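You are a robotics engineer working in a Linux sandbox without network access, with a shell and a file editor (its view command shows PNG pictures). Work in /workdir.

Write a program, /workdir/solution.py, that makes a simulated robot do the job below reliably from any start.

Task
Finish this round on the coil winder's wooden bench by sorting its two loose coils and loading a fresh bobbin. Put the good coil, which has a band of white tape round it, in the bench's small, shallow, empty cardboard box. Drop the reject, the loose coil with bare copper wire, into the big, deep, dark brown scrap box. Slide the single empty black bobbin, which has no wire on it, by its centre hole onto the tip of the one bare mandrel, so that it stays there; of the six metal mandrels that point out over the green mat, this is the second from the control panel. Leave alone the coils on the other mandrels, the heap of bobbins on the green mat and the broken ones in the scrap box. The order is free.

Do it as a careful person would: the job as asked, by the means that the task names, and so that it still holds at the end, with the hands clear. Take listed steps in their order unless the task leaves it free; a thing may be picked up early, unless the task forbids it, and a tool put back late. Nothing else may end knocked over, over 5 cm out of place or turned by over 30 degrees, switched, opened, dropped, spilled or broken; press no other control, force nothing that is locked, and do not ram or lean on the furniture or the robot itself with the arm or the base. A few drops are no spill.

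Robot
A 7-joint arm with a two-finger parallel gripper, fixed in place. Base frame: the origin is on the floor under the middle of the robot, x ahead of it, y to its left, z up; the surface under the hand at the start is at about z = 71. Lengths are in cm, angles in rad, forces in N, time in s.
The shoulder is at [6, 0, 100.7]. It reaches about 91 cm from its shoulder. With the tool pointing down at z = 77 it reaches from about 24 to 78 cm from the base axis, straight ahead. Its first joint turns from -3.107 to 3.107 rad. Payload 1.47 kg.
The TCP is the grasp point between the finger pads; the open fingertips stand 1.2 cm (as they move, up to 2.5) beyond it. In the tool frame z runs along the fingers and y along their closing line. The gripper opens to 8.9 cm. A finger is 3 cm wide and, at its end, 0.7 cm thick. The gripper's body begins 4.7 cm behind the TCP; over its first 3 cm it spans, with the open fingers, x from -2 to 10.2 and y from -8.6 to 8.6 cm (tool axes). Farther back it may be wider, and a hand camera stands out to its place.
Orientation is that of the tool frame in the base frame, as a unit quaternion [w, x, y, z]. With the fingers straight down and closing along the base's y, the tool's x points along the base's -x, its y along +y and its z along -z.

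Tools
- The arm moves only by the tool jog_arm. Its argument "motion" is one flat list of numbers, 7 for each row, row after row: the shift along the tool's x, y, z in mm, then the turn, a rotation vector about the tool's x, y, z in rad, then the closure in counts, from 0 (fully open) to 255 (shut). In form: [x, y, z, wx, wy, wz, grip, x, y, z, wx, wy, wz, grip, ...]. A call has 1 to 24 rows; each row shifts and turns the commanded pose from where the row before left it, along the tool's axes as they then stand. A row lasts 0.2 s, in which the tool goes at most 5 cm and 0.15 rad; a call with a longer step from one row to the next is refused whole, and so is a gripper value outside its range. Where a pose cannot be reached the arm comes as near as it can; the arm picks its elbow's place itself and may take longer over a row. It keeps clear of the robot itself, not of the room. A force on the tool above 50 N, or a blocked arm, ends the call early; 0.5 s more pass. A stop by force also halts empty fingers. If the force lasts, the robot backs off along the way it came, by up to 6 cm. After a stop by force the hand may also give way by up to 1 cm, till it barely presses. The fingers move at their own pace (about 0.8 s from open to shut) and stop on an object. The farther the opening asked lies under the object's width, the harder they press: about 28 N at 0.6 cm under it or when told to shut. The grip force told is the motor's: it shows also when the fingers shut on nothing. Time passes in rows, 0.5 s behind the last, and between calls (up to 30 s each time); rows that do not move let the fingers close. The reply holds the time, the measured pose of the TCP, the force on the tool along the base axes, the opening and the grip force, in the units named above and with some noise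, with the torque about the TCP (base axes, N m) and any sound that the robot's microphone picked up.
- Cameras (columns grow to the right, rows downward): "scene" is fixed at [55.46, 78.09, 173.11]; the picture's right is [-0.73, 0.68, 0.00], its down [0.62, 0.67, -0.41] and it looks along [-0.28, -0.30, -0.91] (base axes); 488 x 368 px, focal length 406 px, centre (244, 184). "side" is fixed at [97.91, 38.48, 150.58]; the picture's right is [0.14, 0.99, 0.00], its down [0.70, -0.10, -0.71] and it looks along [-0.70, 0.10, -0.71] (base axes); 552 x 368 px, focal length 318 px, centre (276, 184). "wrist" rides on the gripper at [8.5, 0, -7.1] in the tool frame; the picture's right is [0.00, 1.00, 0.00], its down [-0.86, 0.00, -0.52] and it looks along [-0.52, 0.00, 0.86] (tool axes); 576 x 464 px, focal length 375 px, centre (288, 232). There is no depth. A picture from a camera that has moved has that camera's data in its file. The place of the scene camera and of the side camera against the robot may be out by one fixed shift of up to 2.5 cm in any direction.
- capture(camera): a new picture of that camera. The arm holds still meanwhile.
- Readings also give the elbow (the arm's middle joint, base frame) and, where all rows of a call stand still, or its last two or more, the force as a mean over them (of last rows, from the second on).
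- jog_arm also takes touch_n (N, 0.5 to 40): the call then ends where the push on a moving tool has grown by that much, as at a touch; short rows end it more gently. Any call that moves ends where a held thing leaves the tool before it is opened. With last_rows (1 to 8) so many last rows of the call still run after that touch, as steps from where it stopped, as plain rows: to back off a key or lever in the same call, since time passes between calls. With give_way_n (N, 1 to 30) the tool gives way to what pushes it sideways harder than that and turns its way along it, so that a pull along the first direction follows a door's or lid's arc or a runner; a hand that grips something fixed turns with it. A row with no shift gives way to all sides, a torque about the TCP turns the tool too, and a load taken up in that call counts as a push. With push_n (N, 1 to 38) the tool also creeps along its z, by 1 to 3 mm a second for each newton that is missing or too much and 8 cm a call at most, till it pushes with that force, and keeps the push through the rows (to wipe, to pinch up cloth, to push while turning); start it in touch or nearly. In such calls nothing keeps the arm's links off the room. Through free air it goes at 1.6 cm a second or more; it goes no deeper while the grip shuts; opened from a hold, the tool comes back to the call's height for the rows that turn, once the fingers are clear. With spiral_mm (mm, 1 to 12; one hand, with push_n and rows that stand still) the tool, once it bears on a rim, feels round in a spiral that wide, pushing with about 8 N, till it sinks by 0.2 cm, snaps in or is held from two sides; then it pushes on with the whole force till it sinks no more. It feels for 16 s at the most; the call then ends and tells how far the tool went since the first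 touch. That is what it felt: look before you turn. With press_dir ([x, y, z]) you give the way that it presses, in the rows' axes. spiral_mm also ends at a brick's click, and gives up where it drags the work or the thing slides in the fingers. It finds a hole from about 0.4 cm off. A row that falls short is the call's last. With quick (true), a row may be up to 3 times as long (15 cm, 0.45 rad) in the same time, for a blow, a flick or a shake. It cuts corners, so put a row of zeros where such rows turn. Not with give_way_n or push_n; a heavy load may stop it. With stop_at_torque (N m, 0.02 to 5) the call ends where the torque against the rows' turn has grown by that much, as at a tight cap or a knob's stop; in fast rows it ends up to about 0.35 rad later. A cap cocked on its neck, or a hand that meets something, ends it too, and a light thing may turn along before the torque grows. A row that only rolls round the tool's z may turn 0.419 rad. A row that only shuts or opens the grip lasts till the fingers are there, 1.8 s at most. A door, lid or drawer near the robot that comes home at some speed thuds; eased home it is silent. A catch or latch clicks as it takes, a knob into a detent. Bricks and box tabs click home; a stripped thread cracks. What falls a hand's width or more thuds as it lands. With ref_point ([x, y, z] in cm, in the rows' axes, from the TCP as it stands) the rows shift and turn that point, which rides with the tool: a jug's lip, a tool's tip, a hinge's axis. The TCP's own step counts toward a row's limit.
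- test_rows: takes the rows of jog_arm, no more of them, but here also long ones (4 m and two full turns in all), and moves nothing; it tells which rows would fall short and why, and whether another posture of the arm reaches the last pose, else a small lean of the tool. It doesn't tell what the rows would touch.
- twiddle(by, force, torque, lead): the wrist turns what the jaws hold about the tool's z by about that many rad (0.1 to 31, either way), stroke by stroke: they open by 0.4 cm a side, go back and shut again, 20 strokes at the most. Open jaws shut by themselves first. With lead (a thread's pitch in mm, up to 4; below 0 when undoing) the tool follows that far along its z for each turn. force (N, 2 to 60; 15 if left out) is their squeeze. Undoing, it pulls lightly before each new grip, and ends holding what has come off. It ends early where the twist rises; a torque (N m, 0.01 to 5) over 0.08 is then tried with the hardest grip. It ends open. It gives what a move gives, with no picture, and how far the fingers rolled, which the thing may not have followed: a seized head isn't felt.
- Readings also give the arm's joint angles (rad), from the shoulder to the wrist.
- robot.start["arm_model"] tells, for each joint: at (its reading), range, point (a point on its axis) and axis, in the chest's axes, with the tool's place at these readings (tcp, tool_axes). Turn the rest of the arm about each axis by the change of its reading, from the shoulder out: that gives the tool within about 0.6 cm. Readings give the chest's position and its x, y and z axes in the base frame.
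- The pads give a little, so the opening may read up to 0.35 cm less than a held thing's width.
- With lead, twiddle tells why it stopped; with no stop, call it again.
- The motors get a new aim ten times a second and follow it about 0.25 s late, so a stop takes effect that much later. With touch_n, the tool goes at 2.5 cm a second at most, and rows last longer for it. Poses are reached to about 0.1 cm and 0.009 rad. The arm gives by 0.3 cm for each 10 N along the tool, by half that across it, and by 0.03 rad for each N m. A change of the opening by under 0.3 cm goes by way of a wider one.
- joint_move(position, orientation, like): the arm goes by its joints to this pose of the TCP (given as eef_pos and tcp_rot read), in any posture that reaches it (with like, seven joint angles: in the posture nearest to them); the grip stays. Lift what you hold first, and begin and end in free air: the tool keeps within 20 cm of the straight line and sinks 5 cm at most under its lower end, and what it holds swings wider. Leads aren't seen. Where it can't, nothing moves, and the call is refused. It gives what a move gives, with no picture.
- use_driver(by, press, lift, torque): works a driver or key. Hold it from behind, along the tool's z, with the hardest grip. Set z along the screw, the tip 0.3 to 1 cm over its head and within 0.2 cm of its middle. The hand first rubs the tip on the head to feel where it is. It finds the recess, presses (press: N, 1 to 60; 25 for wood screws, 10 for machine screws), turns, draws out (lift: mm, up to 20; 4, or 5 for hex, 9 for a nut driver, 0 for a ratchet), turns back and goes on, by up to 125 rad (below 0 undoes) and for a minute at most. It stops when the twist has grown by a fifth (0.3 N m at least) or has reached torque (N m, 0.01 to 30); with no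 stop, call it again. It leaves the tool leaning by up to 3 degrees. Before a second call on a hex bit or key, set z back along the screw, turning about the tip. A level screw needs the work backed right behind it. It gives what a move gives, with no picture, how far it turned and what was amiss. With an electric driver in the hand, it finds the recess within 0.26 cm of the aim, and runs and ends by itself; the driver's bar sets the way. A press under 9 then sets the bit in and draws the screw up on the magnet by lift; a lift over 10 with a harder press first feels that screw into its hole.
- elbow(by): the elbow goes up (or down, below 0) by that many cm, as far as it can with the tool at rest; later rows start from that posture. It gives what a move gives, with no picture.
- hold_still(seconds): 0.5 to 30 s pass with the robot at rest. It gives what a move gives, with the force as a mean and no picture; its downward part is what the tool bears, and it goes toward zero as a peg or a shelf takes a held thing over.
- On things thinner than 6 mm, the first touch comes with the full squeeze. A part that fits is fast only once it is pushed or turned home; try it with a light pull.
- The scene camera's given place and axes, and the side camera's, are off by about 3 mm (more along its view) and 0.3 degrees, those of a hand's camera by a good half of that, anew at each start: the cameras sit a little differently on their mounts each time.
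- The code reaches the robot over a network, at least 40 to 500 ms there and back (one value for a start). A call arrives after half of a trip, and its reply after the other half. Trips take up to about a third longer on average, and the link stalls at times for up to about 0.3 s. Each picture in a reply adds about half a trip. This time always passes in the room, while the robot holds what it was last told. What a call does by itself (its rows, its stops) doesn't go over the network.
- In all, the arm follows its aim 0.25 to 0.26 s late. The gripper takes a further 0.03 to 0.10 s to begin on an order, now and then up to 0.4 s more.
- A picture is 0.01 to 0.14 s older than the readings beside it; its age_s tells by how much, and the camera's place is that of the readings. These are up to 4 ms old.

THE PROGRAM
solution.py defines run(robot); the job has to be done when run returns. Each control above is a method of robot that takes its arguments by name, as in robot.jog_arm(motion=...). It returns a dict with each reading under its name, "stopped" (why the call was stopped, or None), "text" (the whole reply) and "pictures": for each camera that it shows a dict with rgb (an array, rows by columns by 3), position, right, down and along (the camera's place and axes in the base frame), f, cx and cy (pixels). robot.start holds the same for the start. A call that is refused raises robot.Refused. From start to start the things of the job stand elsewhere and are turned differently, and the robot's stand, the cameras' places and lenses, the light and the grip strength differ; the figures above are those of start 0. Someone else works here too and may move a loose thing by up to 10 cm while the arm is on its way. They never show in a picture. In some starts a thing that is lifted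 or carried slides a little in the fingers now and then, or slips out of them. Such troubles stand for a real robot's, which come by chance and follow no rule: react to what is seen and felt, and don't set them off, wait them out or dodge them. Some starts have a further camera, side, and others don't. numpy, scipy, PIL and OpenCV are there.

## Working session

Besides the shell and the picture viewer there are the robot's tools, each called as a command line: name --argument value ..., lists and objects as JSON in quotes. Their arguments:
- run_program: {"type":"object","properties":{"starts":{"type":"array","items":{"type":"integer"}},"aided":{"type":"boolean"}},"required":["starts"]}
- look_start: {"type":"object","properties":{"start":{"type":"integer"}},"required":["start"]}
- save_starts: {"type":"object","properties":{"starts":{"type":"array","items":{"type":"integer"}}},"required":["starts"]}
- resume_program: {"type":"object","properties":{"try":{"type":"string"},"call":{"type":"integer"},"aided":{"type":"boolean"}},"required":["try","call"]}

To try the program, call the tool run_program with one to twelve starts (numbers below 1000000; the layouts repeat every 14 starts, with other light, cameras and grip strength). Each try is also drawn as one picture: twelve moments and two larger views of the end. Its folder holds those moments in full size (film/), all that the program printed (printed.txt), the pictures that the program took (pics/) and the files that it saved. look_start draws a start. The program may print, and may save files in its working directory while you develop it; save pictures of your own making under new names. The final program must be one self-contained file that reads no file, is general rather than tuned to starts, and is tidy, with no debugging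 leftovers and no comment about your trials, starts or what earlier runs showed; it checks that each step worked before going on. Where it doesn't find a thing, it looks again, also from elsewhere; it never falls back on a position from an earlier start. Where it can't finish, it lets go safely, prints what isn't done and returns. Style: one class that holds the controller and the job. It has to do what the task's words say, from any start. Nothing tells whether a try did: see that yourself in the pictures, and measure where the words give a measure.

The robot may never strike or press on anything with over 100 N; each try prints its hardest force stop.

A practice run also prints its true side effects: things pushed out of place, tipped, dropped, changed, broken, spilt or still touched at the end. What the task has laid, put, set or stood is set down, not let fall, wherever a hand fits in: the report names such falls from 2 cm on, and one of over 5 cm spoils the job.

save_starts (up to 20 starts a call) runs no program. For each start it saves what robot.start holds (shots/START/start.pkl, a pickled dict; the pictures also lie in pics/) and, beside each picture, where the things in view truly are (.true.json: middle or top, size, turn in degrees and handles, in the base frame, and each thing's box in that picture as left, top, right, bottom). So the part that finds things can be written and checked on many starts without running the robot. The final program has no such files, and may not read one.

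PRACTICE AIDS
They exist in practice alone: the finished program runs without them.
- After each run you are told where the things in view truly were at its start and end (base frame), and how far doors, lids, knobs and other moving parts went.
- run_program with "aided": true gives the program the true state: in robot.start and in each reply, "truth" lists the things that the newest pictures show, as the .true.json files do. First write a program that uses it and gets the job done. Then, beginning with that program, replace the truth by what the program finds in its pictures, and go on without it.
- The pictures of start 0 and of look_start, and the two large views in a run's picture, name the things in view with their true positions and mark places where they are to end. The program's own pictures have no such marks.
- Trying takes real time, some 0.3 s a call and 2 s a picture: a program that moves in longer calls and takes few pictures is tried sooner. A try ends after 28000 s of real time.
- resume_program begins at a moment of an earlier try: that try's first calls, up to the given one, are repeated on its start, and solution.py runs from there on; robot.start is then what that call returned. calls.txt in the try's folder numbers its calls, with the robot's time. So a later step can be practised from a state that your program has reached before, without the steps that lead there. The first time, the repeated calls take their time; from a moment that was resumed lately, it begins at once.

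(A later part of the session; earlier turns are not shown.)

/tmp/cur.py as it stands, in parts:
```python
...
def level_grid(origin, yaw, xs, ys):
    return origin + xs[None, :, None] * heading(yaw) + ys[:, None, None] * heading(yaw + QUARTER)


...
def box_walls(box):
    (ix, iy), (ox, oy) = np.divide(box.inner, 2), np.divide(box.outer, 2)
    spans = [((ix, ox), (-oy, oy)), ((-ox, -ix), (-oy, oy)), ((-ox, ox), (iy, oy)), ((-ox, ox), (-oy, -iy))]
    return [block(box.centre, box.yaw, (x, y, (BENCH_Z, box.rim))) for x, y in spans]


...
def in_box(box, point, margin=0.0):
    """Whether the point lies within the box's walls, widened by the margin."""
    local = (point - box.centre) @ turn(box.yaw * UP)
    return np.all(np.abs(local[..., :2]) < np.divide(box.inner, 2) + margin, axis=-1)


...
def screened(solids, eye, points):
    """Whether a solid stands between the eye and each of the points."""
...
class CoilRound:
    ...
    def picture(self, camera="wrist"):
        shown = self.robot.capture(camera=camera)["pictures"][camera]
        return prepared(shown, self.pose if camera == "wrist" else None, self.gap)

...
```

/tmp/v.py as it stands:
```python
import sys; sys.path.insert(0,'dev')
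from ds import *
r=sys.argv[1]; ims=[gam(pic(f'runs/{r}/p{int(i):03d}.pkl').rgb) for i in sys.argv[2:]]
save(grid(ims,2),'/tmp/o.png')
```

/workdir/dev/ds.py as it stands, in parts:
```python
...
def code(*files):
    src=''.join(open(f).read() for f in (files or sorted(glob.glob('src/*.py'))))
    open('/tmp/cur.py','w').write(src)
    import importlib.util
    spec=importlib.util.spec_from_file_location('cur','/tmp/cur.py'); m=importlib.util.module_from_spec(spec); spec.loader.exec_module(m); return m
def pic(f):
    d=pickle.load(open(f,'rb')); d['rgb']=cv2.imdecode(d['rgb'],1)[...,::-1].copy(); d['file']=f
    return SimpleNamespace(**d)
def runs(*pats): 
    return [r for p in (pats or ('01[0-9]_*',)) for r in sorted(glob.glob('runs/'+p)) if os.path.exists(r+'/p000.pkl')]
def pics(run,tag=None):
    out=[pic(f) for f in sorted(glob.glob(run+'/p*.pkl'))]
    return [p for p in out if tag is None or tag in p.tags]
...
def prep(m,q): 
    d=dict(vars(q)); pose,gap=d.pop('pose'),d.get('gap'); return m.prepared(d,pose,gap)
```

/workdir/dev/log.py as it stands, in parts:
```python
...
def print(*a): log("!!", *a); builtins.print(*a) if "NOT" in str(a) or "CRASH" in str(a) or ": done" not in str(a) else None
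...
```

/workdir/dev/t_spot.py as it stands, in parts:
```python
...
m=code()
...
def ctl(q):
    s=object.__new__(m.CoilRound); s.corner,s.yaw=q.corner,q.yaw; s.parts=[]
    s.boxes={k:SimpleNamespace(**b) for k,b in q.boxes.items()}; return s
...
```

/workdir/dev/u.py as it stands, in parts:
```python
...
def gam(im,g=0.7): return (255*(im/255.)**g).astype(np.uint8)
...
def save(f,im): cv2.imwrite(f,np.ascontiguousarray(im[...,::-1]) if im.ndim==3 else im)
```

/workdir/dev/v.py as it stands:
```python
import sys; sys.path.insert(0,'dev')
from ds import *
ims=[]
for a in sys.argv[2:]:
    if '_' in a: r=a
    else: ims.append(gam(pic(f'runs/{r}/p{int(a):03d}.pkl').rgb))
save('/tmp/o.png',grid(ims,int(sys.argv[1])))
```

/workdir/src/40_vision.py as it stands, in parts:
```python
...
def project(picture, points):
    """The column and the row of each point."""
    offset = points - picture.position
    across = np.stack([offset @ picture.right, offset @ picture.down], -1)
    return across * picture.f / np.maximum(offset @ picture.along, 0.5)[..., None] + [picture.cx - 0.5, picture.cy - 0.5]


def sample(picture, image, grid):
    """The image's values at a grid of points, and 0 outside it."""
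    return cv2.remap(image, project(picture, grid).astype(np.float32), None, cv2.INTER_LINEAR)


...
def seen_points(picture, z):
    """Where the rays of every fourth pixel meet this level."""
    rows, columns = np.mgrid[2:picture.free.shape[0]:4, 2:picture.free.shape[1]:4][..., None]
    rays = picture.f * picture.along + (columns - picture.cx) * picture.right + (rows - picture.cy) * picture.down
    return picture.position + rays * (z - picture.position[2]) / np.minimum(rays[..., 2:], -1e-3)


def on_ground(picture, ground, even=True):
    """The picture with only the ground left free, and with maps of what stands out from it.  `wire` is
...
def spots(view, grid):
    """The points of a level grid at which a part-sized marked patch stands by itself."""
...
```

run_program --starts '[412,413,414,415,416,417,418,419,420,421,422,423]'

```text
start 412: the program ran to its end; ended at 240 s after 142 calls; force stops 0; side effects: none; picture: runs/025_start412/film.png
truly, at the start (base frame, cm): taped coil middle [40.6, 48.2, 71.9], turned -158.0 degrees; empty packing box middle [51.4, 34.0, 74.5], turned -24.0 degrees; loosely wound reject coil middle [33.4, 45.2, 71.9], turned -120.0 degrees; brown scrap box middle [9.8, 62.3, 78.0], turned -17.0 degrees; empty bobbin middle [36.2, 28.0, 71.9], turned -56.0 degrees; second side A mandrel top [37.6, 74.8, 94.1], turned 0.0 degrees; emergency stop knob middle [-0.5, 76.0, 94.6], slid to 0.0 (shut 0.0, open 0.7); yellow reset button middle [3.7, 78.0, 93.5], slid to -0.0 (shut 0.0, open 0.4); red stop button middle [7.9, 79.1, 93.3], slid to -0.0 (shut 0.0, open 0.4); broken bobbin middle [11.3, 56.1, 72.3], turned -21.0 degrees; green start button middle [12.5, 80.4, 93.1], slid to -0.0 (shut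 0.0, open 0.4)
truly, at the end (base frame, cm): taped coil middle [51.1, 33.9, 72.3], turned 179.0 degrees; empty packing box middle [51.4, 34.0, 74.5], turned -24.0 degrees; loosely wound reject coil middle [5.8, 61.6, 72.3], turned -174.0 degrees; brown scrap box middle [9.8, 62.3, 78.0], turned -17.0 degrees; empty bobbin middle [37.6, 74.9, 93.7], turned 0.0 degrees; second side A mandrel top [37.6, 74.8, 94.1], turned 0.0 degrees; tape strip middle [41.8, 65.6, 80.0], turned 3.0 degrees; wound coil middle [27.6, 74.8, 93.7], turned 0.0 degrees; tape strip middle [52.0, 65.7, 80.0], turned 4.0 degrees; tape strip middle [53.5, 65.7, 80.0], turned 4.0 degrees; wound coil middle [47.6, 74.8, 93.7], turned 0.0 degrees; broken bobbin middle [11.3, 56.1, 72.3], turned -21.0 degrees
truly, parts that move: emergency stop knob slides from 0 (shut) to 7 (open) mm: 0 at the start, 0 to 0 on the way, 0 at the end; yellow reset button slides from 0 (shut) to 4 (open) mm: -0 at the start, -0 to -0 on the way, -0 at the end; red stop button slides from 0 (shut) to 4 (open) mm: -0 at the start, -0 to -0 on the way, -0 at the end; green start button slides from 0 (shut) to 4 (open) mm: -0 at the start, -0 to -0 on the way, -0 at the end; turret clamp lever turns from 0 (shut) to 55 (open) degrees: -0 at the start, -0 to -0 on the way, -0 at the end; tape strip end turns from 0 (shut) to 110 (open) degrees: -0 at the start, -0 to 71.7 on the way, 61.6 at the end; tape strip length turns from 0 (shut) to 110 (open) degrees: -0.1 at the start, -0.1 to -0.1 on the way, -0.1 at the end; tape strip length turns from 0 (shut) to 110 (open) degrees: -0.1 at the start, -0.1 to -0.1 on the way, -0.1 at the end

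start 413: the program ran to its end; ended at 304 s after 146 calls; force stops 0; side effects: none; picture: runs/025_start413/film.png
truly, at the start (base frame, cm): taped coil middle [42.6, 57.8, 71.9], turned 20.0 degrees; empty packing box middle [53.6, 40.0, 74.5], turned 108.0 degrees; loosely wound reject coil middle [22.1, 56.1, 71.9], turned -170.0 degrees; brown scrap box middle [7.2, 66.7, 78.0], turned -1.0 degrees; empty bobbin middle [36.3, 52.1, 71.9], turned 168.0 degrees; second side A mandrel top [37.6, 74.8, 94.1], turned 0.0 degrees; wound coil middle [27.6, 74.8, 93.7], turned 0.0 degrees; tape strip middle [28.7, 65.7, 80.0], turned 4.0 degrees; tape strip middle [30.1, 65.9, 80.0], turned 4.0 degrees; tape strip middle [31.5, 66.0, 80.0], turned 4.0 degrees; tape strip length middle [28.6, 66.9, 80.0], turned to -0.1 degrees (shut 0.0, open 110.0); tape strip middle [33.0, 65.9, 80.0], turned 4.0 degrees; tape strip length middle [30.0, 67.1, 80.0], turned to -0.1 degrees (shut 0.0, open 110.0); tape strip middle [34.4, 65.8, 80.0], turned 4.0 degrees; tape strip length middle [31.5, 67.2, 80.0], turned to -0.1 degrees (shut 0.0, open 110.0); turret clamp lever middle [18.0, 77.2, 91.4], turned to -0.0 degrees (shut 0.0, open 55.0)
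truly, at the end (base frame, cm): taped coil middle [53.4, 39.9, 72.3], turned 84.0 degrees; empty packing box middle [53.6, 40.0, 74.5], turned 108.0 degrees; loosely wound reject coil middle [3.8, 64.4, 72.3], turned -158.0 degrees; brown scrap box middle [7.2, 66.7, 78.0], turned -1.0 degrees; empty bobbin middle [37.6, 74.9, 93.7], turned -180.0 degrees; second side A mandrel top [37.6, 74.8, 94.1], turned 0.0 degrees; tape strip middle [38.8, 65.7, 80.0], turned 3.0 degrees; tape strip middle [41.8, 65.6, 80.0], turned 3.0 degrees; wound coil middle [27.6, 74.8, 93.7], turned 0.0 degrees; tape strip middle [52.0, 65.7, 80.0], turned 4.0 degrees; wound coil middle [47.6, 74.8, 93.7], turned 0.0 degrees
truly, parts that move: tape strip length turns from 0 (shut) to 110 (open) degrees: -0.1 at the start, -0.1 to -0.1 on the way, -0.1 at the end; tape strip length turns from 0 (shut) to 110 (open) degrees: -0.1 at the start, -0.1 to -0.1 on the way, -0.1 at the end; tape strip length turns from 0 (shut) to 110 (open) degrees: -0.1 at the start, -0.1 to -0.1 on the way, -0.1 at the end; turret clamp lever turns from 0 (shut) to 55 (open) degrees: -0 at the start, -0 to -0 on the way, -0 at the end; emergency stop knob slides from 0 (shut) to 7 (open) mm: 0 at the start, 0 to 0 on the way, 0 at the end; red stop button slides from 0 (shut) to 4 (open) mm: -0 at the start, -0 to -0 on the way, -0 at the end; tape strip length turns from 0 (shut) to 110 (open) degrees: 0.1 at the start, 0.1 to 0.1 on the way, 0.1 at the end; yellow reset button slides from 0 (shut) to 4 (open) mm: -0 at the start, -0 to -0 on the way, -0 at the end

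start 414: the program ran to its end; ended at 257 s after 149 calls; force stops 0; side effects: none; picture: runs/025_start414/film.png
truly, at the start (base frame, cm): taped coil middle [42.2, -37.4, 71.9], turned 56.0 degrees; empty packing box middle [28.8, -73.1, 74.5], turned 14.0 degrees; loosely wound reject coil middle [30.2, -14.8, 71.9], turned -170.0 degrees; brown scrap box middle [50.9, -6.2, 78.0], turned -76.0 degrees; empty bobbin middle [26.9, -31.2, 71.9], turned 131.0 degrees; second side A mandrel top [69.8, -32.6, 94.1], turned -90.0 degrees; wound coil middle [69.8, -22.6, 93.7], turned -90.0 degrees; tape strip middle [60.8, -29.4, 80.0], turned -86.0 degrees; tape strip middle [60.9, -28.0, 80.0], turned -86.0 degrees; tape strip middle [60.9, -25.1, 80.0], turned -86.0 degrees; tape strip middle [61.0, -26.6, 80.0], turned -86.0 degrees; tape strip middle [60.7, -23.7, 80.0], turned -86.0 degrees; tape strip middle [60.9, -30.9, 80.0], turned -86.0 degrees; tape strip middle [60.9, -32.4, 80.0], turned -86.0 degrees; tape strip middle [60.7, -33.8, 80.0], turned -87.0 degrees; tape strip length middle [62.0, -29.3, 80.0], turned to -0.1 degrees (shut 0.0, open 110.0)
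truly, at the end (base frame, cm): taped coil middle [29.3, -75.6, 72.3], turned 34.0 degrees; empty packing box middle [28.8, -73.1, 74.5], turned 14.0 degrees; loosely wound reject coil middle [47.7, -3.8, 72.3], turned -99.0 degrees; brown scrap box middle [50.9, -6.2, 78.0], turned -76.0 degrees; empty bobbin middle [69.9, -32.6, 93.7], turned -3.0 degrees; second side A mandrel top [69.8, -32.6, 94.1], turned -90.0 degrees; tape strip middle [60.8, -29.4, 80.0], turned -86.0 degrees; tape strip middle [60.7, -33.8, 80.0], turned -87.0 degrees; tape strip middle [60.8, -35.3, 80.0], turned -87.0 degrees; tape strip middle [60.6, -36.8, 80.0], turned -87.0 degrees; tape strip middle [60.7, -23.7, 80.0], turned -86.0 degrees; broken bobbin middle [46.3, -10.6, 72.3], turned -80.0 degrees; tape strip middle [60.7, -41.2, 80.0], turned -87.0 degrees; tape strip middle [60.9, -44.1, 80.0], turned -86.0 degrees; tape strip length middle [64.3, -33.6, 80.0], turned to 0.0 degrees (shut 0.0, open 110.0); wound coil middle [69.8, -22.6, 93.7], turned -90.0 degrees
truly, parts that move: tape strip length turns from 0 (shut) to 110 (open) degrees: -0.1 at the start, -0.2 to 0 on the way, 0 at the end; turret clamp lever turns from 0 (shut) to 55 (open) degrees: -0 at the start, -0 to -0 on the way, -0 at the end; tape strip length turns from 0 (shut) to 110 (open) degrees: -0.1 at the start, -0.1 to -0.1 on the way, -0.1 at the end; tape strip length turns from 0 (shut) to 110 (open) degrees: -0.1 at the start, -0.1 to -0.1 on the way, -0.1 at the end; tape strip length turns from 0 (shut) to 110 (open) degrees: 0.1 at the start, 0.1 to 0.1 on the way, 0.1 at the end; tape strip length turns from 0 (shut) to 110 (open) degrees: -0.1 at the start, -0.1 to -0.1 on the way, -0.1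 at the end; emergency stop knob slides from 0 (shut) to 7 (open) mm: 0 at the start, 0 to 0 on the way, 0 at the end; yellow reset button slides from 0 (shut) to 4 (open) mm: -0 at the start, -0 to -0 on the way, -0 at the end

start 415: the program ran to its end; ended at 263 s after 143 calls; force stops 0; side effects: none; picture: runs/025_start415/film.png
truly, at the start (base frame, cm): taped coil middle [45.9, -41.8, 71.9], turned 136.0 degrees; empty packing box middle [29.1, -57.0, 74.5], turned 56.0 degrees; loosely wound reject coil middle [36.4, -21.1, 71.9], turned -132.0 degrees; brown scrap box middle [61.0, -7.0, 78.0], turned -95.0 degrees; empty bobbin middle [31.8, -35.0, 71.9], turned -136.0 degrees; second side A mandrel top [69.8, -37.6, 94.1], turned -90.0 degrees; emergency stop knob middle [71.0, 0.4, 94.6], slid to 0.0 (shut 0.0, open 0.7); yellow reset button middle [73.0, -3.7, 93.5], slid to -0.0 (shut 0.0, open 0.4); red stop button middle [74.1, -8.0, 93.3], slid to -0.0 (shut 0.0, open 0.4)
truly, at the end (base frame, cm): taped coil middle [29.2, -56.6, 72.3], turned 78.0 degrees; empty packing box middle [29.1, -57.0, 74.5], turned 56.0 degrees; loosely wound reject coil middle [59.0, -5.1, 72.3], turned -143.0 degrees; brown scrap box middle [61.0, -7.0, 78.0], turned -95.0 degrees; empty bobbin middle [69.9, -37.6, 93.7], turned -90.0 degrees; second side A mandrel top [69.8, -37.6, 94.1], turned -90.0 degrees; wound coil middle [69.8, -27.6, 93.7], turned -90.0 degrees; wound coil middle [69.8, -47.6, 93.7], turned -90.0 degrees
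truly, parts that move: emergency stop knob slides from 0 (shut) to 7 (open) mm: 0 at the start, 0 to 0 on the way, 0 at the end; yellow reset button slides from 0 (shut) to 4 (open) mm: -0 at the start, -0 to -0 on the way, -0 at the end; red stop button slides from 0 (shut) to 4 (open) mm: -0 at the start, -0 to -0 on the way, -0 at the end; turret clamp lever turns from 0 (shut) to 55 (open) degrees: -0 at the start, -0 to -0 on the way, -0 at the end; green start button slides from 0 (shut) to 4 (open) mm: -0 at the start, -0 to -0 on the way, -0 at the end; tape strip length turns from 0 (shut) to 110 (open) degrees: -0.1 at the start, -0.1 to -0.1 on the way, -0.1 at the end; tape strip length turns from 0 (shut) to 110 (open) degrees: 0.1 at the start, 0.1 to 0.1 on the way, 0.1 at the end; tape strip length turns from 0 (shut) to 110 (open) degrees: -0.1 at the start, -0.1 to -0.1 on the way, -0.1 at the end

start 416: the program ran to its end; ended at 274 s after 143 calls; force stops 0; side effects: none; picture: runs/025_start416/film.png
truly, at the start (base frame, cm): taped coil middle [52.8, 43.6, 71.9], turned 130.0 degrees; empty packing box middle [41.8, 17.9, 74.5], turned 122.0 degrees; loosely wound reject coil middle [35.6, 39.7, 71.9], turned 54.0 degrees; brown scrap box middle [34.8, 68.9, 78.0], turned 39.0 degrees; empty bobbin middle [30.8, 31.3, 71.9], turned -91.0 degrees; second side A mandrel top [58.3, 54.6, 94.1], turned -45.0 degrees
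truly, at the end (base frame, cm): taped coil middle [46.4, 10.4, 72.3], turned 101.0 degrees; empty packing box middle [47.0, 10.5, 74.5], turned 123.0 degrees; loosely wound reject coil middle [35.8, 66.1, 72.3], turned -78.0 degrees; brown scrap box middle [34.8, 68.9, 78.0], turned 39.0 degrees; empty bobbin middle [58.3, 54.7, 93.7], turned -45.0 degrees; second side A mandrel top [58.3, 54.6, 94.1], turned -45.0 degrees; wound coil middle [51.2, 61.7, 93.7], turned -45.0 degrees; wound coil middle [65.3, 47.5, 93.7], turned -45.0 degrees
truly, parts that move: emergency stop knob slides from 0 (shut) to 7 (open) mm: 0 at the start, 0 to 0 on the way, 0 at the end; turret clamp lever turns from 0 (shut) to 55 (open) degrees: -0 at the start, -0 to -0 on the way, -0 at the end; yellow reset button slides from 0 (shut) to 4 (open) mm: -0 at the start, -0 to -0 on the way, -0 at the end; red stop button slides from 0 (shut) to 4 (open) mm: -0 at the start, -0 to -0 on the way, -0 at the end; green start button slides from 0 (shut) to 4 (open) mm: -0 at the start, -0 to -0 on the way, -0 at the end; tape strip end turns from 0 (shut) to 110 (open) degrees: -0 at the start, -0 to -0 on the way, -0 at the end; tape strip end turns from 0 (shut) to 110 (open) degrees: -0 at the start, -0 to -0 on the way, -0 at the end; tape strip length turns from 0 (shut) to 110 (open) degrees: -0.1 at the start, -0.1 to -0.1 on the way, -0.1 at the end

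start 417: the program ran to its end; ended at 297 s after 150 calls; force stops 0; side effects: none; picture: runs/025_start417/film.png
truly, at the start (base frame, cm): taped coil middle [48.4, -42.1, 71.9], turned 82.0 degrees; empty packing box middle [29.0, -58.6, 74.5], turned -114.0 degrees; loosely wound reject coil middle [43.9, -24.0, 71.9], turned -87.0 degrees; brown scrap box middle [60.0, -9.8, 78.0], turned -2.0 degrees; empty bobbin middle [27.6, -36.2, 71.9], turned 106.0 degrees; second side A mandrel top [69.8, -37.6, 94.1], turned -90.0 degrees
truly, at the end (base frame, cm): taped coil middle [29.1, -58.7, 72.3], turned -1.0 degrees; empty packing box middle [29.0, -58.6, 74.5], turned -114.0 degrees; loosely wound reject coil middle [58.3, -12.3, 72.3], turned -48.0 degrees; brown scrap box middle [60.0, -9.8, 78.0], turned -2.0 degrees; empty bobbin middle [69.9, -37.6, 93.7], turned 90.0 degrees; second side A mandrel top [69.8, -37.6, 94.1], turned -90.0 degrees; tape strip middle [60.8, -34.4, 80.0], turned -86.0 degrees; tape strip middle [60.7, -38.8, 80.0], turned -87.0 degrees; tape strip middle [60.9, -35.9, 80.0], turned -86.0 degrees; tape strip middle [60.9, -33.0, 80.0], turned -86.0 degrees; tape strip middle [60.9, -37.4, 80.0], turned -86.0 degrees; tape strip middle [61.0, -31.6, 80.0], turned -86.0 degrees; tape strip middle [60.9, -30.1, 80.0], turned -86.0 degrees; tape strip middle [60.8, -40.3, 80.0], turned -87.0 degrees; tape strip middle [60.7, -28.7, 80.0], turned -86.0 degrees; tape strip middle [60.6, -41.8, 80.0], turned -87.0 degrees
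truly, parts that move: tape strip length turns from 0 (shut) to 110 (open) degrees: -0.1 at the start, -0.1 to -0.1 on the way, -0.1 at the end; emergency stop knob slides from 0 (shut) to 7 (open) mm: 0 at the start, 0 to 0 on the way, 0 at the end; turret clamp lever turns from 0 (shut) to 55 (open) degrees: -0 at the start, -0 to -0 on the way, -0 at the end; yellow reset button slides from 0 (shut) to 4 (open) mm: -0 at the start, -0 to -0 on the way, -0 at the end; red stop button slides from 0 (shut) to 4 (open) mm: -0 at the start, -0 to -0 on the way, -0 at the end; green start button slides from 0 (shut) to 4 (open) mm: -0 at the start, -0 to -0 on the way, -0 at the end; tape strip length turns from 0 (shut) to 110 (open) degrees: -0.1 at the start, -0.1 to -0.1 on the way, -0.1 at the end; tape strip length turns from 0 (shut) to 110 (open) degrees: 0.1 at the start, 0.1 to 0.1 on the way, 0.1 at the end

start 418: the program ran to its end; ended at 292 s after 136 calls; force stops 0; side effects: none; picture: runs/025_start418/film.png
truly, at the start (base frame, cm): taped coil middle [42.7, 45.2, 71.9], turned -46.0 degrees; empty packing box middle [68.1, 33.7, 74.5], turned 180.0 degrees; loosely wound reject coil middle [16.6, 39.9, 71.9], turned -47.0 degrees; brown scrap box middle [7.1, 58.2, 78.0], turned 67.0 degrees; empty bobbin middle [37.2, 33.9, 71.9], turned -124.0 degrees; second side A mandrel top [37.6, 74.8, 94.1], turned 0.0 degrees; wound coil middle [27.6, 74.8, 93.7], turned 0.0 degrees
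truly, at the end (base frame, cm): taped coil middle [69.4, 34.9, 72.3], turned -68.0 degrees; empty packing box middle [68.1, 33.7, 74.5], turned 180.0 degrees; loosely wound reject coil middle [7.8, 54.5, 72.3], turned 45.0 degrees; brown scrap box middle [7.1, 58.2, 78.0], turned 67.0 degrees; empty bobbin middle [37.6, 74.9, 93.7], turned 93.0 degrees; second side A mandrel top [37.6, 74.8, 94.1], turned 0.0 degrees; tape strip middle [38.8, 65.7, 80.0], turned 3.0 degrees; tape strip middle [28.7, 65.7, 80.0], turned 4.0 degrees; tape strip middle [41.8, 65.6, 80.0], turned 3.0 degrees; wound coil middle [27.6, 74.8, 93.7], turned 0.0 degrees; tape strip middle [52.0, 65.7, 80.0], turned 4.0 degrees; wound coil middle [47.6, 74.8, 93.7], turned 0.0 degrees; broken bobbin middle [13.4, 59.0, 72.3], turned 63.0 degrees
truly, parts that move: turret clamp lever turns from 0 (shut) to 55 (open) degrees: -0 at the start, -0 to -0 on the way, -0 at the end; emergency stop knob slides from 0 (shut) to 7 (open) mm: 0 at the start, 0 to 0 on the way, 0 at the end; red stop button slides from 0 (shut) to 4 (open) mm: -0 at the start, -0 to -0 on the way, -0 at the end; yellow reset button slides from 0 (shut) to 4 (open) mm: -0 at the start, -0 to -0 on the way, -0 at the end; tape strip length turns from 0 (shut) to 110 (open) degrees: -0.1 at the start, -0.1 to -0.1 on the way, -0.1 at the end; green start button slides from 0 (shut) to 4 (open) mm: -0 at the start, -0 to -0 on the way, -0 at the end; tape strip length turns from 0 (shut) to 110 (open) degrees: -0.1 at the start, -0.1 to -0.1 on the way, -0.1 at the end; tape strip length turns from 0 (shut) to 110 (open) degrees: -0.1 at the start, -0.1 to -0.1 on the way, -0.1 at the end

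start 419: the program ran to its end; ended at 244 s after 146 calls; force stops 0; side effects: none; picture: runs/025_start419/film.png
truly, at the start (base frame, cm): taped coil middle [34.8, 41.3, 71.9], turned 136.0 degrees; empty packing box middle [50.6, 34.0, 74.5], turned 7.0 degrees; loosely wound reject coil middle [12.6, 35.6, 71.9], turned 23.0 degrees; brown scrap box middle [6.4, 55.6, 78.0], turned -105.0 degrees; empty bobbin middle [26.2, 32.3, 71.9], turned 40.0 degrees; second side A mandrel top [32.6, 74.8, 94.1], turned 0.0 degrees
truly, at the end (base frame, cm): taped coil middle [50.7, 34.1, 72.3], turned 119.0 degrees; empty packing box middle [50.6, 34.0, 74.5], turned 7.0 degrees; loosely wound reject coil middle [5.0, 59.7, 72.3], turned -160.0 degrees; brown scrap box middle [6.4, 55.6, 78.0], turned -105.0 degrees; empty bobbin middle [32.6, 74.9, 93.7], turned 0.0 degrees; second side A mandrel top [32.6, 74.8, 94.1], turned 0.0 degrees; broken bobbin middle [9.0, 48.7, 72.3], turned -29.0 degrees; tape strip middle [44.1, 65.9, 80.0], turned 4.0 degrees; tape strip middle [45.6, 65.9, 80.0], turned 4.0 degrees; wound coil middle [22.6, 74.8, 93.7], turned 0.0 degrees; broken bobbin middle [8.8, 54.1, 72.3], turned -69.0 degrees; tape strip middle [47.0, 65.7, 80.0], turned 4.0 degrees; tape strip length middle [42.5, 68.3, 80.0], turned to 0.1 degrees (shut 0.0, open 110.0); tape strip length middle [45.5, 67.1, 80.0], turned to -0.1 degrees (shut 0.0, open 110.0); tape strip middle [48.5, 65.7, 80.0], turned 4.0 degrees; tape strip length middle [46.9, 66.9, 80.0], turned to -0.1 degrees (shut 0.0, open 110.0)
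truly, parts that move: tape strip length turns from 0 (shut) to 110 (open) degrees: -0.1 at the start, -0.1 to 0.1 on the way, 0.1 at the end; tape strip length turns from 0 (shut) to 110 (open) degrees: -0.1 at the start, -0.1 to -0.1 on the way, -0.1 at the end; tape strip length turns from 0 (shut) to 110 (open) degrees: -0.1 at the start, -0.1 to -0.1 on the way, -0.1 at the end; tape strip length turns from 0 (shut) to 110 (open) degrees: -0.1 at the start, -0.1 to -0.1 on the way, -0.1 at the end; tape strip length turns from 0 (shut) to 110 (open) degrees: 0.1 at the start, 0.1 to 0.1 on the way, 0.1 at the end; emergency stop knob slides from 0 (shut) to 7 (open) mm: 0 at the start, 0 to 0 on the way, 0 at the end; turret clamp lever turns from 0 (shut) to 55 (open) degrees: -0 at the start, -0 to -0 on the way, -0 at the end; yellow reset button slides from 0 (shut) to 4 (open) mm: -0 at the start, -0 to -0 on the way, -0 at the end

start 420: the program ran to its end; ended at 247 s after 145 calls; force stops 0; side effects: none; picture: runs/025_start420/film.png
truly, at the start (base frame, cm): taped coil middle [37.8, 61.4, 71.9], turned -130.0 degrees; empty packing box middle [62.8, 42.0, 74.5], turned 169.0 degrees; loosely wound reject coil middle [20.6, 49.4, 71.9], turned 113.0 degrees; brown scrap box middle [10.2, 72.2, 78.0], turned -97.0 degrees; empty bobbin middle [32.7, 40.2, 71.9], turned 53.0 degrees; second side A mandrel top [37.6, 79.8, 94.1], turned 0.0 degrees; emergency stop knob middle [-0.5, 81.0, 94.6], slid to 0.0 (shut 0.0, open 0.7); yellow reset button middle [3.7, 83.0, 93.5], slid to -0.0 (shut 0.0, open 0.4); red stop button middle [7.9, 84.1, 93.3], slid to -0.0 (shut 0.0, open 0.4)
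truly, at the end (base frame, cm): taped coil middle [62.4, 39.7, 72.3], turned 169.0 degrees; empty packing box middle [62.8, 42.0, 74.5], turned 169.0 degrees; loosely wound reject coil middle [7.2, 73.2, 72.3], turned -108.0 degrees; brown scrap box middle [10.2, 72.2, 78.0], turned -97.0 degrees; empty bobbin middle [37.6, 79.9, 93.7], turned -92.0 degrees; second side A mandrel top [37.6, 79.8, 94.1], turned 0.0 degrees; tape strip middle [34.4, 70.8, 80.0], turned 4.0 degrees; tape strip middle [38.8, 70.7, 80.0], turned 3.0 degrees; tape strip middle [40.2, 70.8, 80.0], turned 3.0 degrees; tape strip middle [41.8, 70.6, 80.0], turned 3.0 degrees; tape strip middle [28.7, 70.7, 80.0], turned 4.0 degrees; tape strip middle [44.6, 70.8, 80.0], turned 3.0 degrees; tape strip middle [46.1, 70.7, 80.0], turned 3.0 degrees; tape strip middle [49.1, 70.9, 80.0], turned 4.0 degrees; tape strip middle [50.6, 70.9, 80.0], turned 4.0 degrees; wound coil middle [27.6, 79.8, 93.7], turned 0.0 degrees
truly, parts that move: emergency stop knob slides from 0 (shut) to 7 (open) mm: 0 at the start, 0 to 0 on the way, 0 at the end; yellow reset button slides from 0 (shut) to 4 (open) mm: -0 at the start, -0 to -0 on the way, -0 at the end; red stop button slides from 0 (shut) to 4 (open) mm: -0 at the start, -0 to -0 on the way, -0 at the end; turret clamp lever turns from 0 (shut) to 55 (open) degrees: -0 at the start, -0 to -0 on the way, -0 at the end; green start button slides from 0 (shut) to 4 (open) mm: -0 at the start, -0 to -0 on the way, -0 at the end; tape strip length turns from 0 (shut) to 110 (open) degrees: -0 at the start, -0 to -0 on the way, -0 at the end; tape strip length turns from 0 (shut) to 110 (open) degrees: 0 at the start, 0 to 0 on the way, 0 at the end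; tape strip length turns from 0 (shut) to 110 (open) degrees: -0.1 at the start, -0.1 to -0.1 on the way, -0.1 at the end

start 421: the program ran to its end; ended at 281 s after 139 calls; force stops 0; side effects: none; picture: runs/025_start421/film.png
truly, at the start (base frame, cm): taped coil middle [41.1, 49.0, 71.9], turned -30.0 degrees; empty packing box middle [60.3, 36.4, 74.5], turned -128.0 degrees; loosely wound reject coil middle [30.2, 43.3, 71.9], turned 140.0 degrees; brown scrap box middle [3.8, 57.6, 78.0], turned 70.0 degrees; empty bobbin middle [34.8, 27.7, 71.9], turned -7.0 degrees; second side A mandrel top [37.6, 74.8, 94.1], turned 0.0 degrees
truly, at the end (base frame, cm): taped coil middle [60.2, 36.4, 72.3], turned -106.0 degrees; empty packing box middle [60.3, 36.4, 74.5], turned -128.0 degrees; loosely wound reject coil middle [4.8, 53.8, 72.3], turned -177.0 degrees; brown scrap box middle [3.8, 57.6, 78.0], turned 70.0 degrees; empty bobbin middle [37.6, 74.9, 93.7], turned 0.0 degrees; second side A mandrel top [37.6, 74.8, 94.1], turned 0.0 degrees; tape strip middle [38.8, 65.7, 80.0], turned 3.0 degrees; tape strip middle [40.2, 65.8, 80.0], turned 3.0 degrees; tape strip middle [41.8, 65.6, 80.0], turned 3.0 degrees; tape strip middle [44.6, 65.8, 80.0], turned 3.0 degrees; tape strip middle [46.1, 65.7, 80.0], turned 3.0 degrees; tape strip middle [47.7, 65.9, 80.0], turned 4.0 degrees; tape strip middle [49.1, 65.9, 80.0], turned 4.0 degrees; tape strip middle [50.6, 65.9, 80.0], turned 4.0 degrees; wound coil middle [27.6, 74.8, 93.7], turned 0.0 degrees; tape strip middle [52.0, 65.7, 80.0], turned 4.0 degrees
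truly, parts that move: tape strip length turns from 0 (shut) to 110 (open) degrees: -0.1 at the start, -0.1 to -0.1 on the way, -0.1 at the end; tape strip length turns from 0 (shut) to 110 (open) degrees: -0.1 at the start, -0.1 to -0.1 on the way, -0.1 at the end; tape strip length turns from 0 (shut) to 110 (open) degrees: -0.1 at the start, -0.1 to -0.1 on the way, -0.1 at the end; tape strip length turns from 0 (shut) to 110 (open) degrees: -0.1 at the start, -0.1 to -0.1 on the way, -0.1 at the end; tape strip length turns from 0 (shut) to 110 (open) degrees: -0.1 at the start, -0.1 to -0.1 on the way, -0.1 at the end; emergency stop knob slides from 0 (shut) to 7 (open) mm: 0 at the start, 0 to 0 on the way, 0 at the end; turret clamp lever turns from 0 (shut) to 55 (open) degrees: -0 at the start, -0 to -0 on the way, -0 at the end; yellow reset button slides from 0 (shut) to 4 (open) mm: -0 at the start, -0 to -0 on the way, -0 at the end

start 422: the program ran to its end; ended at 273 s after 145 calls; force stops 0; side effects: none; picture: runs/025_start422/film.png
truly, at the start (base frame, cm): taped coil middle [51.0, -42.1, 71.9], turned 136.0 degrees; empty packing box middle [39.6, -70.9, 74.5], turned 130.0 degrees; loosely wound reject coil middle [44.4, -21.3, 71.9], turned 132.0 degrees; brown scrap box middle [60.2, -8.1, 78.0], turned -177.0 degrees; empty bobbin middle [41.9, -32.0, 71.9], turned 168.0 degrees; second side A mandrel top [69.8, -37.6, 94.1], turned -90.0 degrees; tape strip middle [60.7, -28.7, 80.0], turned -86.0 degrees; wound coil middle [69.8, -27.6, 93.7], turned -90.0 degrees; tape strip middle [60.9, -30.1, 80.0], turned -86.0 degrees; tape strip middle [61.0, -31.6, 80.0], turned -86.0 degrees; tape strip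 middle [60.9, -33.0, 80.0], turned -86.0 degrees; tape strip middle [60.8, -34.4, 80.0], turned -86.0 degrees; tape strip middle [60.9, -35.9, 80.0], turned -86.0 degrees; tape strip length middle [61.9, -28.6, 80.0], turned to -0.1 degrees (shut 0.0, open 110.0); tape strip middle [60.9, -37.4, 80.0], turned -86.0 degrees; tape strip length middle [62.1, -30.0, 80.0], turned to -0.1 degrees (shut 0.0, open 110.0)
truly, at the end (base frame, cm): taped coil middle [42.1, -73.4, 72.3], turned 150.0 degrees; empty packing box middle [39.6, -70.9, 74.5], turned 130.0 degrees; loosely wound reject coil middle [61.6, -5.2, 72.3], turned -155.0 degrees; brown scrap box middle [60.2, -8.1, 78.0], turned -177.0 degrees; empty bobbin middle [69.9, -37.6, 93.7], turned -90.0 degrees; second side A mandrel top [69.8, -37.6, 94.1], turned -90.0 degrees; wound coil middle [69.8, -27.6, 93.7], turned -90.0 degrees; wound coil middle [69.8, -47.6, 93.7], turned -90.0 degrees
truly, parts that move: tape strip length turns from 0 (shut) to 110 (open) degrees: -0.1 at the start, -0.1 to -0.1 on the way, -0.1 at the end; tape strip length turns from 0 (shut) to 110 (open) degrees: -0.1 at the start, -0.1 to -0.1 on the way, -0.1 at the end; turret clamp lever turns from 0 (shut) to 55 (open) degrees: -0 at the start, -0 to -0 on the way, -0 at the end; tape strip length turns from 0 (shut) to 110 (open) degrees: 0.1 at the start, 0.1 to 0.1 on the way, 0.1 at the end; tape strip length turns from 0 (shut) to 110 (open) degrees: -0.1 at the start, -0.1 to -0.1 on the way, -0.1 at the end; emergency stop knob slides from 0 (shut) to 7 (open) mm: 0 at the start, 0 to 0 on the way, 0 at the end; yellow reset button slides from 0 (shut) to 4 (open) mm: -0 at the start, -0 to -0 on the way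, -0 at the end; red stop button slides from 0 (shut) to 4 (open) mm: -0 at the start, -0 to -0 on the way, -0 at the end

start 423: the program ran to its end; ended at 411 s after 221 calls; force stops 0; side effects: none; picture: runs/025_start423/film.png
truly, at the start (base frame, cm): taped coil middle [40.9, 58.8, 71.9], turned 2.0 degrees; empty packing box middle [63.3, 37.9, 74.5], turned -1.0 degrees; loosely wound reject coil middle [28.1, 55.8, 71.9], turned -111.0 degrees; brown scrap box middle [1.8, 74.0, 78.0], turned -32.0 degrees; empty bobbin middle [35.4, 36.8, 71.9], turned -101.0 degrees; second side A mandrel top [37.6, 79.8, 94.1], turned 0.0 degrees; emergency stop knob middle [-0.5, 81.0, 94.6], slid to 0.0 (shut 0.0, open 0.7); yellow reset button middle [3.7, 83.0, 93.5], slid to -0.0 (shut 0.0, open 0.4)
truly, at the end (base frame, cm): taped coil middle [64.5, 38.9, 72.3], turned -68.0 degrees; empty packing box middle [63.4, 37.9, 74.5], turned -1.0 degrees; loosely wound reject coil middle [2.0, 75.4, 72.7], turned 14.0 degrees; brown scrap box middle [1.8, 74.0, 78.0], turned -32.0 degrees; empty bobbin middle [37.6, 79.9, 93.7], turned 0.0 degrees; second side A mandrel top [37.6, 79.8, 94.1], turned 0.0 degrees; tape strip middle [38.8, 70.7, 80.0], turned 3.0 degrees; tape strip middle [41.8, 70.6, 80.0], turned 3.0 degrees; wound coil middle [27.6, 79.8, 93.7], turned 0.0 degrees; tape strip middle [52.0, 70.7, 80.0], turned 4.0 degrees; tape strip middle [53.5, 70.7, 80.0], turned 4.0 degrees; tape strip length middle [51.9, 71.9, 80.0], turned to -0.1 degrees (shut 0.0, open 110.0); wound coil middle [47.6, 79.8, 93.7], turned 0.0 degrees; tape strip middle [54.9, 71.0, 80.0], turned 4.0 degrees; tape strip length middle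 [53.4, 72.0, 80.0], turned to -0.1 degrees (shut 0.0, open 110.0)
truly, parts that move: emergency stop knob slides from 0 (shut) to 7 (open) mm: 0 at the start, 0 to 0 on the way, 0 at the end; yellow reset button slides from 0 (shut) to 4 (open) mm: -0 at the start, -0 to -0 on the way, -0 at the end; red stop button slides from 0 (shut) to 4 (open) mm: -0 at the start, -0 to -0 on the way, -0 at the end; green start button slides from 0 (shut) to 4 (open) mm: -0 at the start, -0 to -0 on the way, -0 at the end; turret clamp lever turns from 0 (shut) to 55 (open) degrees: -0 at the start, -0 to -0 on the way, -0 at the end; tape strip end turns from 0 (shut) to 110 (open) degrees: -0 at the start, -0 to 71.7 on the way, 61.6 at the end; tape strip length turns from 0 (shut) to 110 (open) degrees: -0.1 at the start, -0.1 to -0.1 on the way, -0.1 at the end; tape strip length turns from 0 (shut) to 110 (open) degrees: 0.1 at the start, 0.1 to 0.1 on the way, 0.1 at the end
reject coil: no clear way to look
the reject coil is nowhere in sight
reject coil: NOT DONE
```

```bash
cd /workdir; cut -c1-170 runs/025_start423/log.txt | sed -n '28,75p'; grep -h '!!\|hop failed\|no plans' runs/025_*/log.txt | sort | uniq -c; grep -n "find_box\|!!" runs/025_start416/log.txt
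```

```text
   into the packing box 0 [ 39.74 -30.76  74.37] tw 1.4 lean 0.20 room 2.4 [ 0.57  0.74  0.02  1.31 -0.02  0.89 -1.36]
  p009 box_stands box_stands put_in
   [stop 74.8] stopped in row 2: the force on the tool changed by as much a [64.35, 38.64, 74.25] 2.34
   to look 0 [ 38.53 -35.68 106.71] tw 1.0 lean 0.50 room 27.1 [ 0.37  0.5   0.02  1.2   0.46  1.26 -1.28]
  p010 look_down measure_box measure_box
   .find_box packing box [63.2  37.71] 3.13 q0.84
   contents [64.2  38.71]
== reject coil t=82 calls=32 pics=11
   to look 0 [-22.96   0.14 106.71] tw -0.1 lean 0.50 room 6.0 [ 1.58  0.41  0.07  1.41 -0.09  0.83  0.13]
  p011 look_down measure_box measure_box
   .find_box scrap box [ 1.61 73.61] 2.59 q0.72
   contents [ 9.01 74.41] [ 3.81 75.61] [ 1.41 67.41]
   to the reject coil 0 [  3.58 -14.04  73.62] tw 0.0 lean 0.00 room 3.9 [ 1.2   0.63 -0.02  1.67  0.01  0.84 -0.05]
  p012 pick deliver deliver
   .fit_part [27.79 55.86 71.95] 70 ly0 q0.92 [0.   0.66 0.34]
   into the scrap box 0 [-25.68   2.03  81.2 ] tw -1.0 lean 0.40 room 2.1 [ 1.7   0.61 -0.03  1.41 -0.04  0.72  1.07]
  p013 box_stands box_stands put_in
   to look 0 [-23.18  -0.15 106.71] tw -0.1 lean 0.50 room 6.3 [ 1.6   0.39  0.05  1.43 -0.08  0.82  0.12]
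  p014 look_down measure_box measure_box
   .find_box scrap box [ 1.51 73.66] 2.59 q0.71
   contents [ 9.11 74.46] [ 1.51 67.46] [ 4.11 75.86]
== reject coil t=126 calls=52 pics=15
   to look 0 [-14.   -18.64 105.24] tw 0.1 lean 0.70 room 19.6 [ 1.46 -0.3   0.02  2.41  0.19  0.34 -0.25]
  p015 look_down overview locate
   to look 0 [ 10.   -30.64 105.24] tw 0.6 lean 0.70 room 24.6 [ 0.78 -0.32  0.    2.33  0.74  0.74 -1.24]
  p016 look_down overview locate
   to look 0 [ 38.   -34.64 105.24] tw 1.0 lean 0.70 room 25.6 [ 0.36  0.44 -0.01  1.4   0.73  1.14 -1.47]
  p017 look_down overview locate
   .find_box scrap box [ 1.82 73.93] 2.58 q0.75
   .find_box packing box [63.3  37.87] 3.13 q0.81
   to look 0 [  3.99 -29.21  79.91] tw 1.6 lean 0.00 room 19.2 [ 1.01  0.25  0.05  2.27 -0.02  0.62 -1.54]
  p018 look_aslant inspect locate
   .fit_part [35.35 36.55 71.95] 78 ly0 q0.93 [0. 0. 1.]
   to look 0 [ 13.   -20.79 103.2 ] tw 0.6 lean 1.20 room 24.3 [ 0.76 -0.01  0.07  2.22  1.75  0.69 -2.13]
  p019 look_down locate deliver
   to look 0 [ 38.   -25.43  98.99] tw 0.9 lean 0.40 room 19.4 [ 0.57  0.74 -0.01  1.01  0.37  1.19 -1.11]
  p020 look_down overview locate
   to look 0 [ 10.   -10.57 105.62] tw 0.4 lean 0.10 room 19.0 [ 1.11  0.64 -0.02  0.91  0.06  1.5  -0.47]
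  p021 look_down overview locate
   to look 0 [-14.    -8.63 106.95] tw 0.1 lean 0.40 room 13.6 [ 1.37  0.15  0.12  1.71  0.01  0.89 -0.09]
  p022 look_down overview locate
   .find_box scrap box [ 1.54 73.55] 2.60 q0.74
   .find_box packing box [63.28 37.59] 3.13 q0.81
   to look 0 [ 14.6  -26.59  79.91] tw 0.1 lean 0.00 room 9.1 [ 0.9   0.47  0.02  1.93 -0.01  0.74 -0.12]
  p023 look_aslant inspect locate
   .fit_part [35.18 36.91 71.95] 80 ly0 q0.93 [0. 0. 1.]
   to look 0 [ 13.   -12.83 109.49] tw 0.5 lean 0.90 room 23.4 [ 0.91  0.13  0.07  1.84  0.93  0.56 -1.25]
  p024 look_down locate deliver
      1    hop failed [ 1.5   0.01 -0.    1.93  0.05  0.7  -0.09] [ 0.94  0.01  0.56  1.93  0.04  0.7  -0.08]
      1    hop failed [-1.18 -0.92  0.48  2.15  0.56  1.55  1.33] [-1.57 -0.94  0.72  1.85  0.63  2.01  2.34]
      1    no plans to look
     12 !! empty bobbin: done
     12 !! good coil: done
      1 !! reject coil: NOT DONE
     11 !! reject coil: done
      1 !! reject coil: no clear way to look
      1 !! the reject coil is nowhere in sight
10:   .find_box scrap box [35.52 68.86] 0.65 q0.65
11:   .find_box packing box [42.08 17.99] 2.13 q0.76
26:   .find_box packing box [47.14 10.37] 2.15 q0.84
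29:   .find_box packing box [47.05 10.6 ] 2.15 q0.83
39:   .find_box packing box [47.14 10.58] 2.15 q0.83
44:   .find_box scrap box [35.48 68.79] 0.68 q0.70
53:   .find_box scrap box [35.5 68.8] 0.68 q0.68
82:!! good coil: done
83:!! reject coil: done
84:!! empty bobbin: done
```

```bash
cd /workdir; python3 dev/v.py 3 025_start423 11 13 14
```

```text
(no output)
```

View /tmp/o.png

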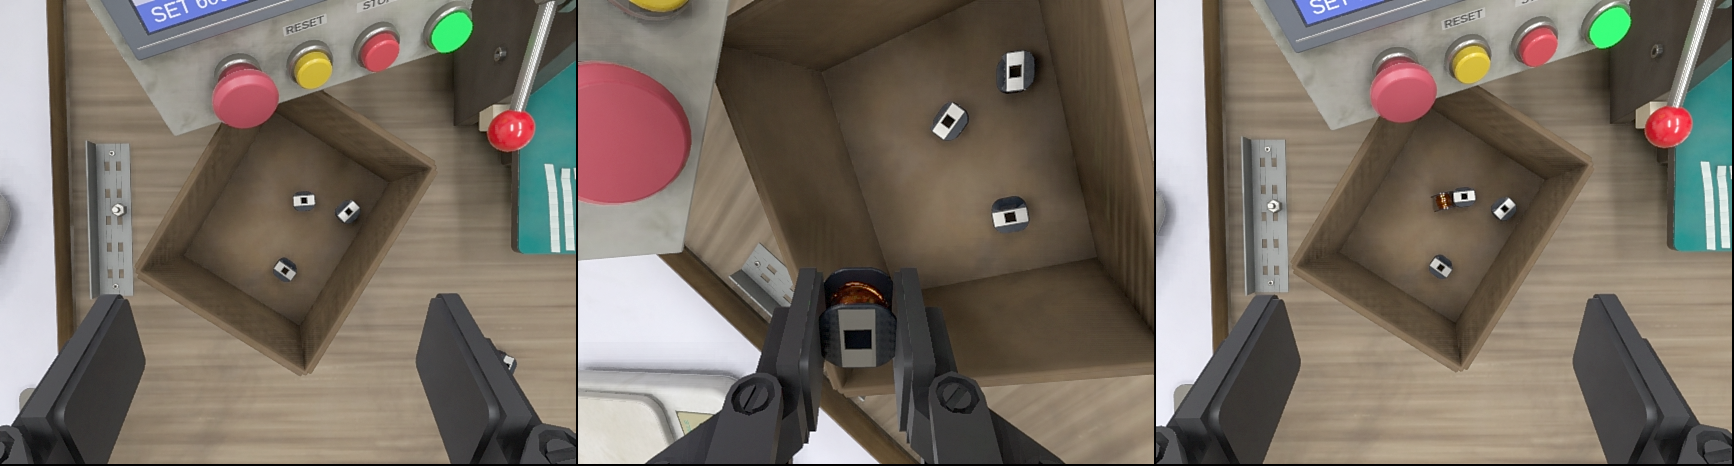

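```bash
cd /workdir; cat > dev/t_area.py <<'E'
import sys; sys.path.insert(0,'dev')
from t_spot import *
def area(s,picture,box):
    points, span = m.seen_points(picture, box.floor + 1), np.arange(-14, 14, 0.2)
    view = m.on_ground(picture, m.in_box(box, points) & ~m.screened(m.box_walls(box), picture.position, points), even=False)
    grid=m.level_grid(np.r_[box.centre[:2], box.floor + 1], 0, span, span)
    a=m.sample(view, view.marked*view.free, grid)
    return len(m.spots(view,grid)), a.sum()*0.04, (cv2.blur(a,(5,5))>0.5).sum()*0.04, m.sample(view, view.free, grid).sum()*0.04
for r in runs(*sys.argv[1:]):
    P=pics(r); out={}
    for i,q in enumerate(P):
        if 'measure_box' in q.tags and q.corner is not None:
            s=ctl(q); p=prep(m,q); n=P[min(i+1,len(P)-1)]
            b=min((SimpleNamespace(**b) for b in n.boxes.values()),key=lambda b:np.linalg.norm(m.project(p,b.centre)-[288,232]))
            out.setdefault(b.name[:4],[]).append('%d:%.1f/%.1f(%.0f)'%area(s,p,b))
    print(r[-8:],*[k+' '+' '.join(v)+' |' for k,v in out.items()])
E
python3 dev/t_area.py '025_*' '01[89]_*'
```

```text
start412 pack 0:0.0/0.0(193) 1:5.7/5.4(193) | scra 3:21.6/19.5(345) 4:26.6/25.4(344) |
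start413 pack 0:0.0/0.0(193) 1:5.7/5.5(192) | scra 3:21.6/19.0(344) 4:28.1/25.4(348) |
start414 pack 0:0.0/0.0(191) 1:6.4/6.3(189) | scra 3:20.2/19.1(344) 4:27.2/25.2(345) |
start415 pack 0:0.0/0.0(194) 1:5.7/5.4(193) | scra 3:20.5/19.0(345) 4:27.1/25.1(344) |
start416 pack 0:0.0/0.0(191) 0:0.0/0.0(192) 1:6.0/5.6(192) | scra 3:22.8/20.5(344) 4:29.8/27.1(345) |
start417 pack 0:0.0/0.0(193) 1:5.6/5.7(193) | scra 3:21.0/18.6(346) 4:27.1/24.4(345) |
start418 pack 0:0.0/0.0(192) 1:6.0/5.8(193) | scra 3:21.1/18.8(345) 4:26.7/24.9(345) |
start419 pack 0:0.0/0.0(193) 1:5.8/5.4(193) | scra 3:21.7/19.4(345) 4:27.9/25.8(344) |
start420 pack 0:0.0/0.0(192) 1:5.7/5.7(193) | scra 3:22.0/19.4(345) 4:29.1/26.3(345) |
start421 pack 0:0.0/0.0(193) 1:5.7/5.6(193) | scra 3:21.5/19.3(345) 4:27.7/25.2(345) |
start422 pack 0:0.0/0.0(189) 1:6.6/6.2(189) | scra 3:22.6/20.5(344) 4:29.6/27.1(345) |
start423 pack 0:0.0/0.0(192) 1:5.9/5.7(192) | scra 3:21.3/18.8(345) 3:24.0/22.0(345) |
start400 pack 0:2.1/0.0(190) 1:9.1/6.3(189) | scra 3:19.7/18.6(345) 4:26.1/25.2(344) |
start401 pack 0:0.0/0.0(192) 1:5.7/5.5(192) | scra 3:20.6/18.8(345) 4:26.8/24.9(344) |
start402 pack 0:0.0/0.0(193) 0:0.0/0.0(193) 0:0.0/0.0(193) 0:0.0/0.0(193) 0:0.0/0.0(192) 0:0.1/0.0(194) 0:0.0/0.0(193) 0:0.0/0.0(193) | scra 3:21.7/19.4(345) 4:28.7/25.5(345) |
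start403 pack 0:0.1/0.0(193) 1:5.8/5.8(193) | scra 3:21.8/19.2(344) 4:27.7/25.4(344) |
start404 pack 0:0.0/0.0(193) 1:6.2/6.1(193) | scra 3:21.5/19.5(345) 4:28.1/25.9(345) |
start405 pack 0:0.1/0.0(192) 1:5.7/5.6(192) | scra 3:21.3/19.0(345) 4:27.2/25.1(345) |
start406 pack 0:0.0/0.0(192) 1:5.6/5.5(193) | scra 3:21.7/19.4(345) 4:27.7/25.1(345) |
start407 pack 0:0.0/0.0(192) 1:5.8/5.4(193) | scra 3:22.0/19.4(345) 4:28.1/25.7(345) |
```

```bash
cd /workdir; cat dev/t_ov.py; python3 - <<'E'
import sys; sys.path.insert(0,'dev')
from ds import *
ims=[]
for i in (19,20,27):
    q=pic(f'runs/024_start409/p{i:03d}.pkl'); m=code(); p=prep(m,q)
    c=m.project(p,np.array([37.3,80.4,81.2])).astype(int)
    ims.append(cv2.resize(gam(q.rgb)[c[1]-60:c[1]+60,c[0]-60:c[0]+60],None,fx=4,fy=4,interpolation=cv2.INTER_CUBIC))
save('/tmp/o.png',grid(ims,3))
E
```

```text
import sys; sys.path.insert(0,'dev')
from t_spot import *
ims=[]
for a in sys.argv[1:]:
    if '_' in a: r=a; continue
    floor=80. if a[0]=='m' else 71.; i=int(a.lstrip('m')); q=pic(f'runs/{r}/p{i:03d}.pkl')
    s=ctl(q); p=prep(m,q); v,S=s.loose_spots(p,floor)
    if not S: print(a,'no spot'); continue
    x=min(S,key=lambda x:np.linalg.norm(m.project(p,x)-[288,300]))
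    keep=[]; pl=m.part_labels; m.part_labels=lambda *a:(keep.append(a),pl(*a))[1]
    t0=time.time(); t=m.fit_part(v,x,floor); m.part_labels=pl
    z=70*np.linalg.norm(x-p.position)/p.f*0.55
    w=m.window(v,[gam(q.rgb),v.marked,v.wire],z,x+m.cuboid(*[(-1.7,1.7)]*3))
    L=pl(w,*keep[-1][1:]); e=cv2.morphologyEx(L,cv2.MORPH_GRADIENT,np.ones((2,2)))>0
    im=w.channels[0].copy(); im[e]=(0,255,0)
    mk=np.dstack([w.channels[1],w.channels[1]*(1-w.channels[2]),w.channels[1]*(1-w.channels[2])]); mk=(mk*255).astype(np.uint8)
    im=np.hstack([im,mk]); cv2.putText(im,'%s q%.2f c%.2f %s %.1fs'%(a,*m.fit_part.q,t and 'ly%d %.0f'%(t.lying,np.degrees(t.yaw)%180),time.time()-t0),(2,12),0,0.45,(255,255,0)); ims.append(im)
    if t: print(a,'%.2f'%m.fit_part.b,t.centre,t.looks and np.array([t.looks[k] for k in m.KINDS]))
save('/tmp/o.png',grid(ims,4))
```

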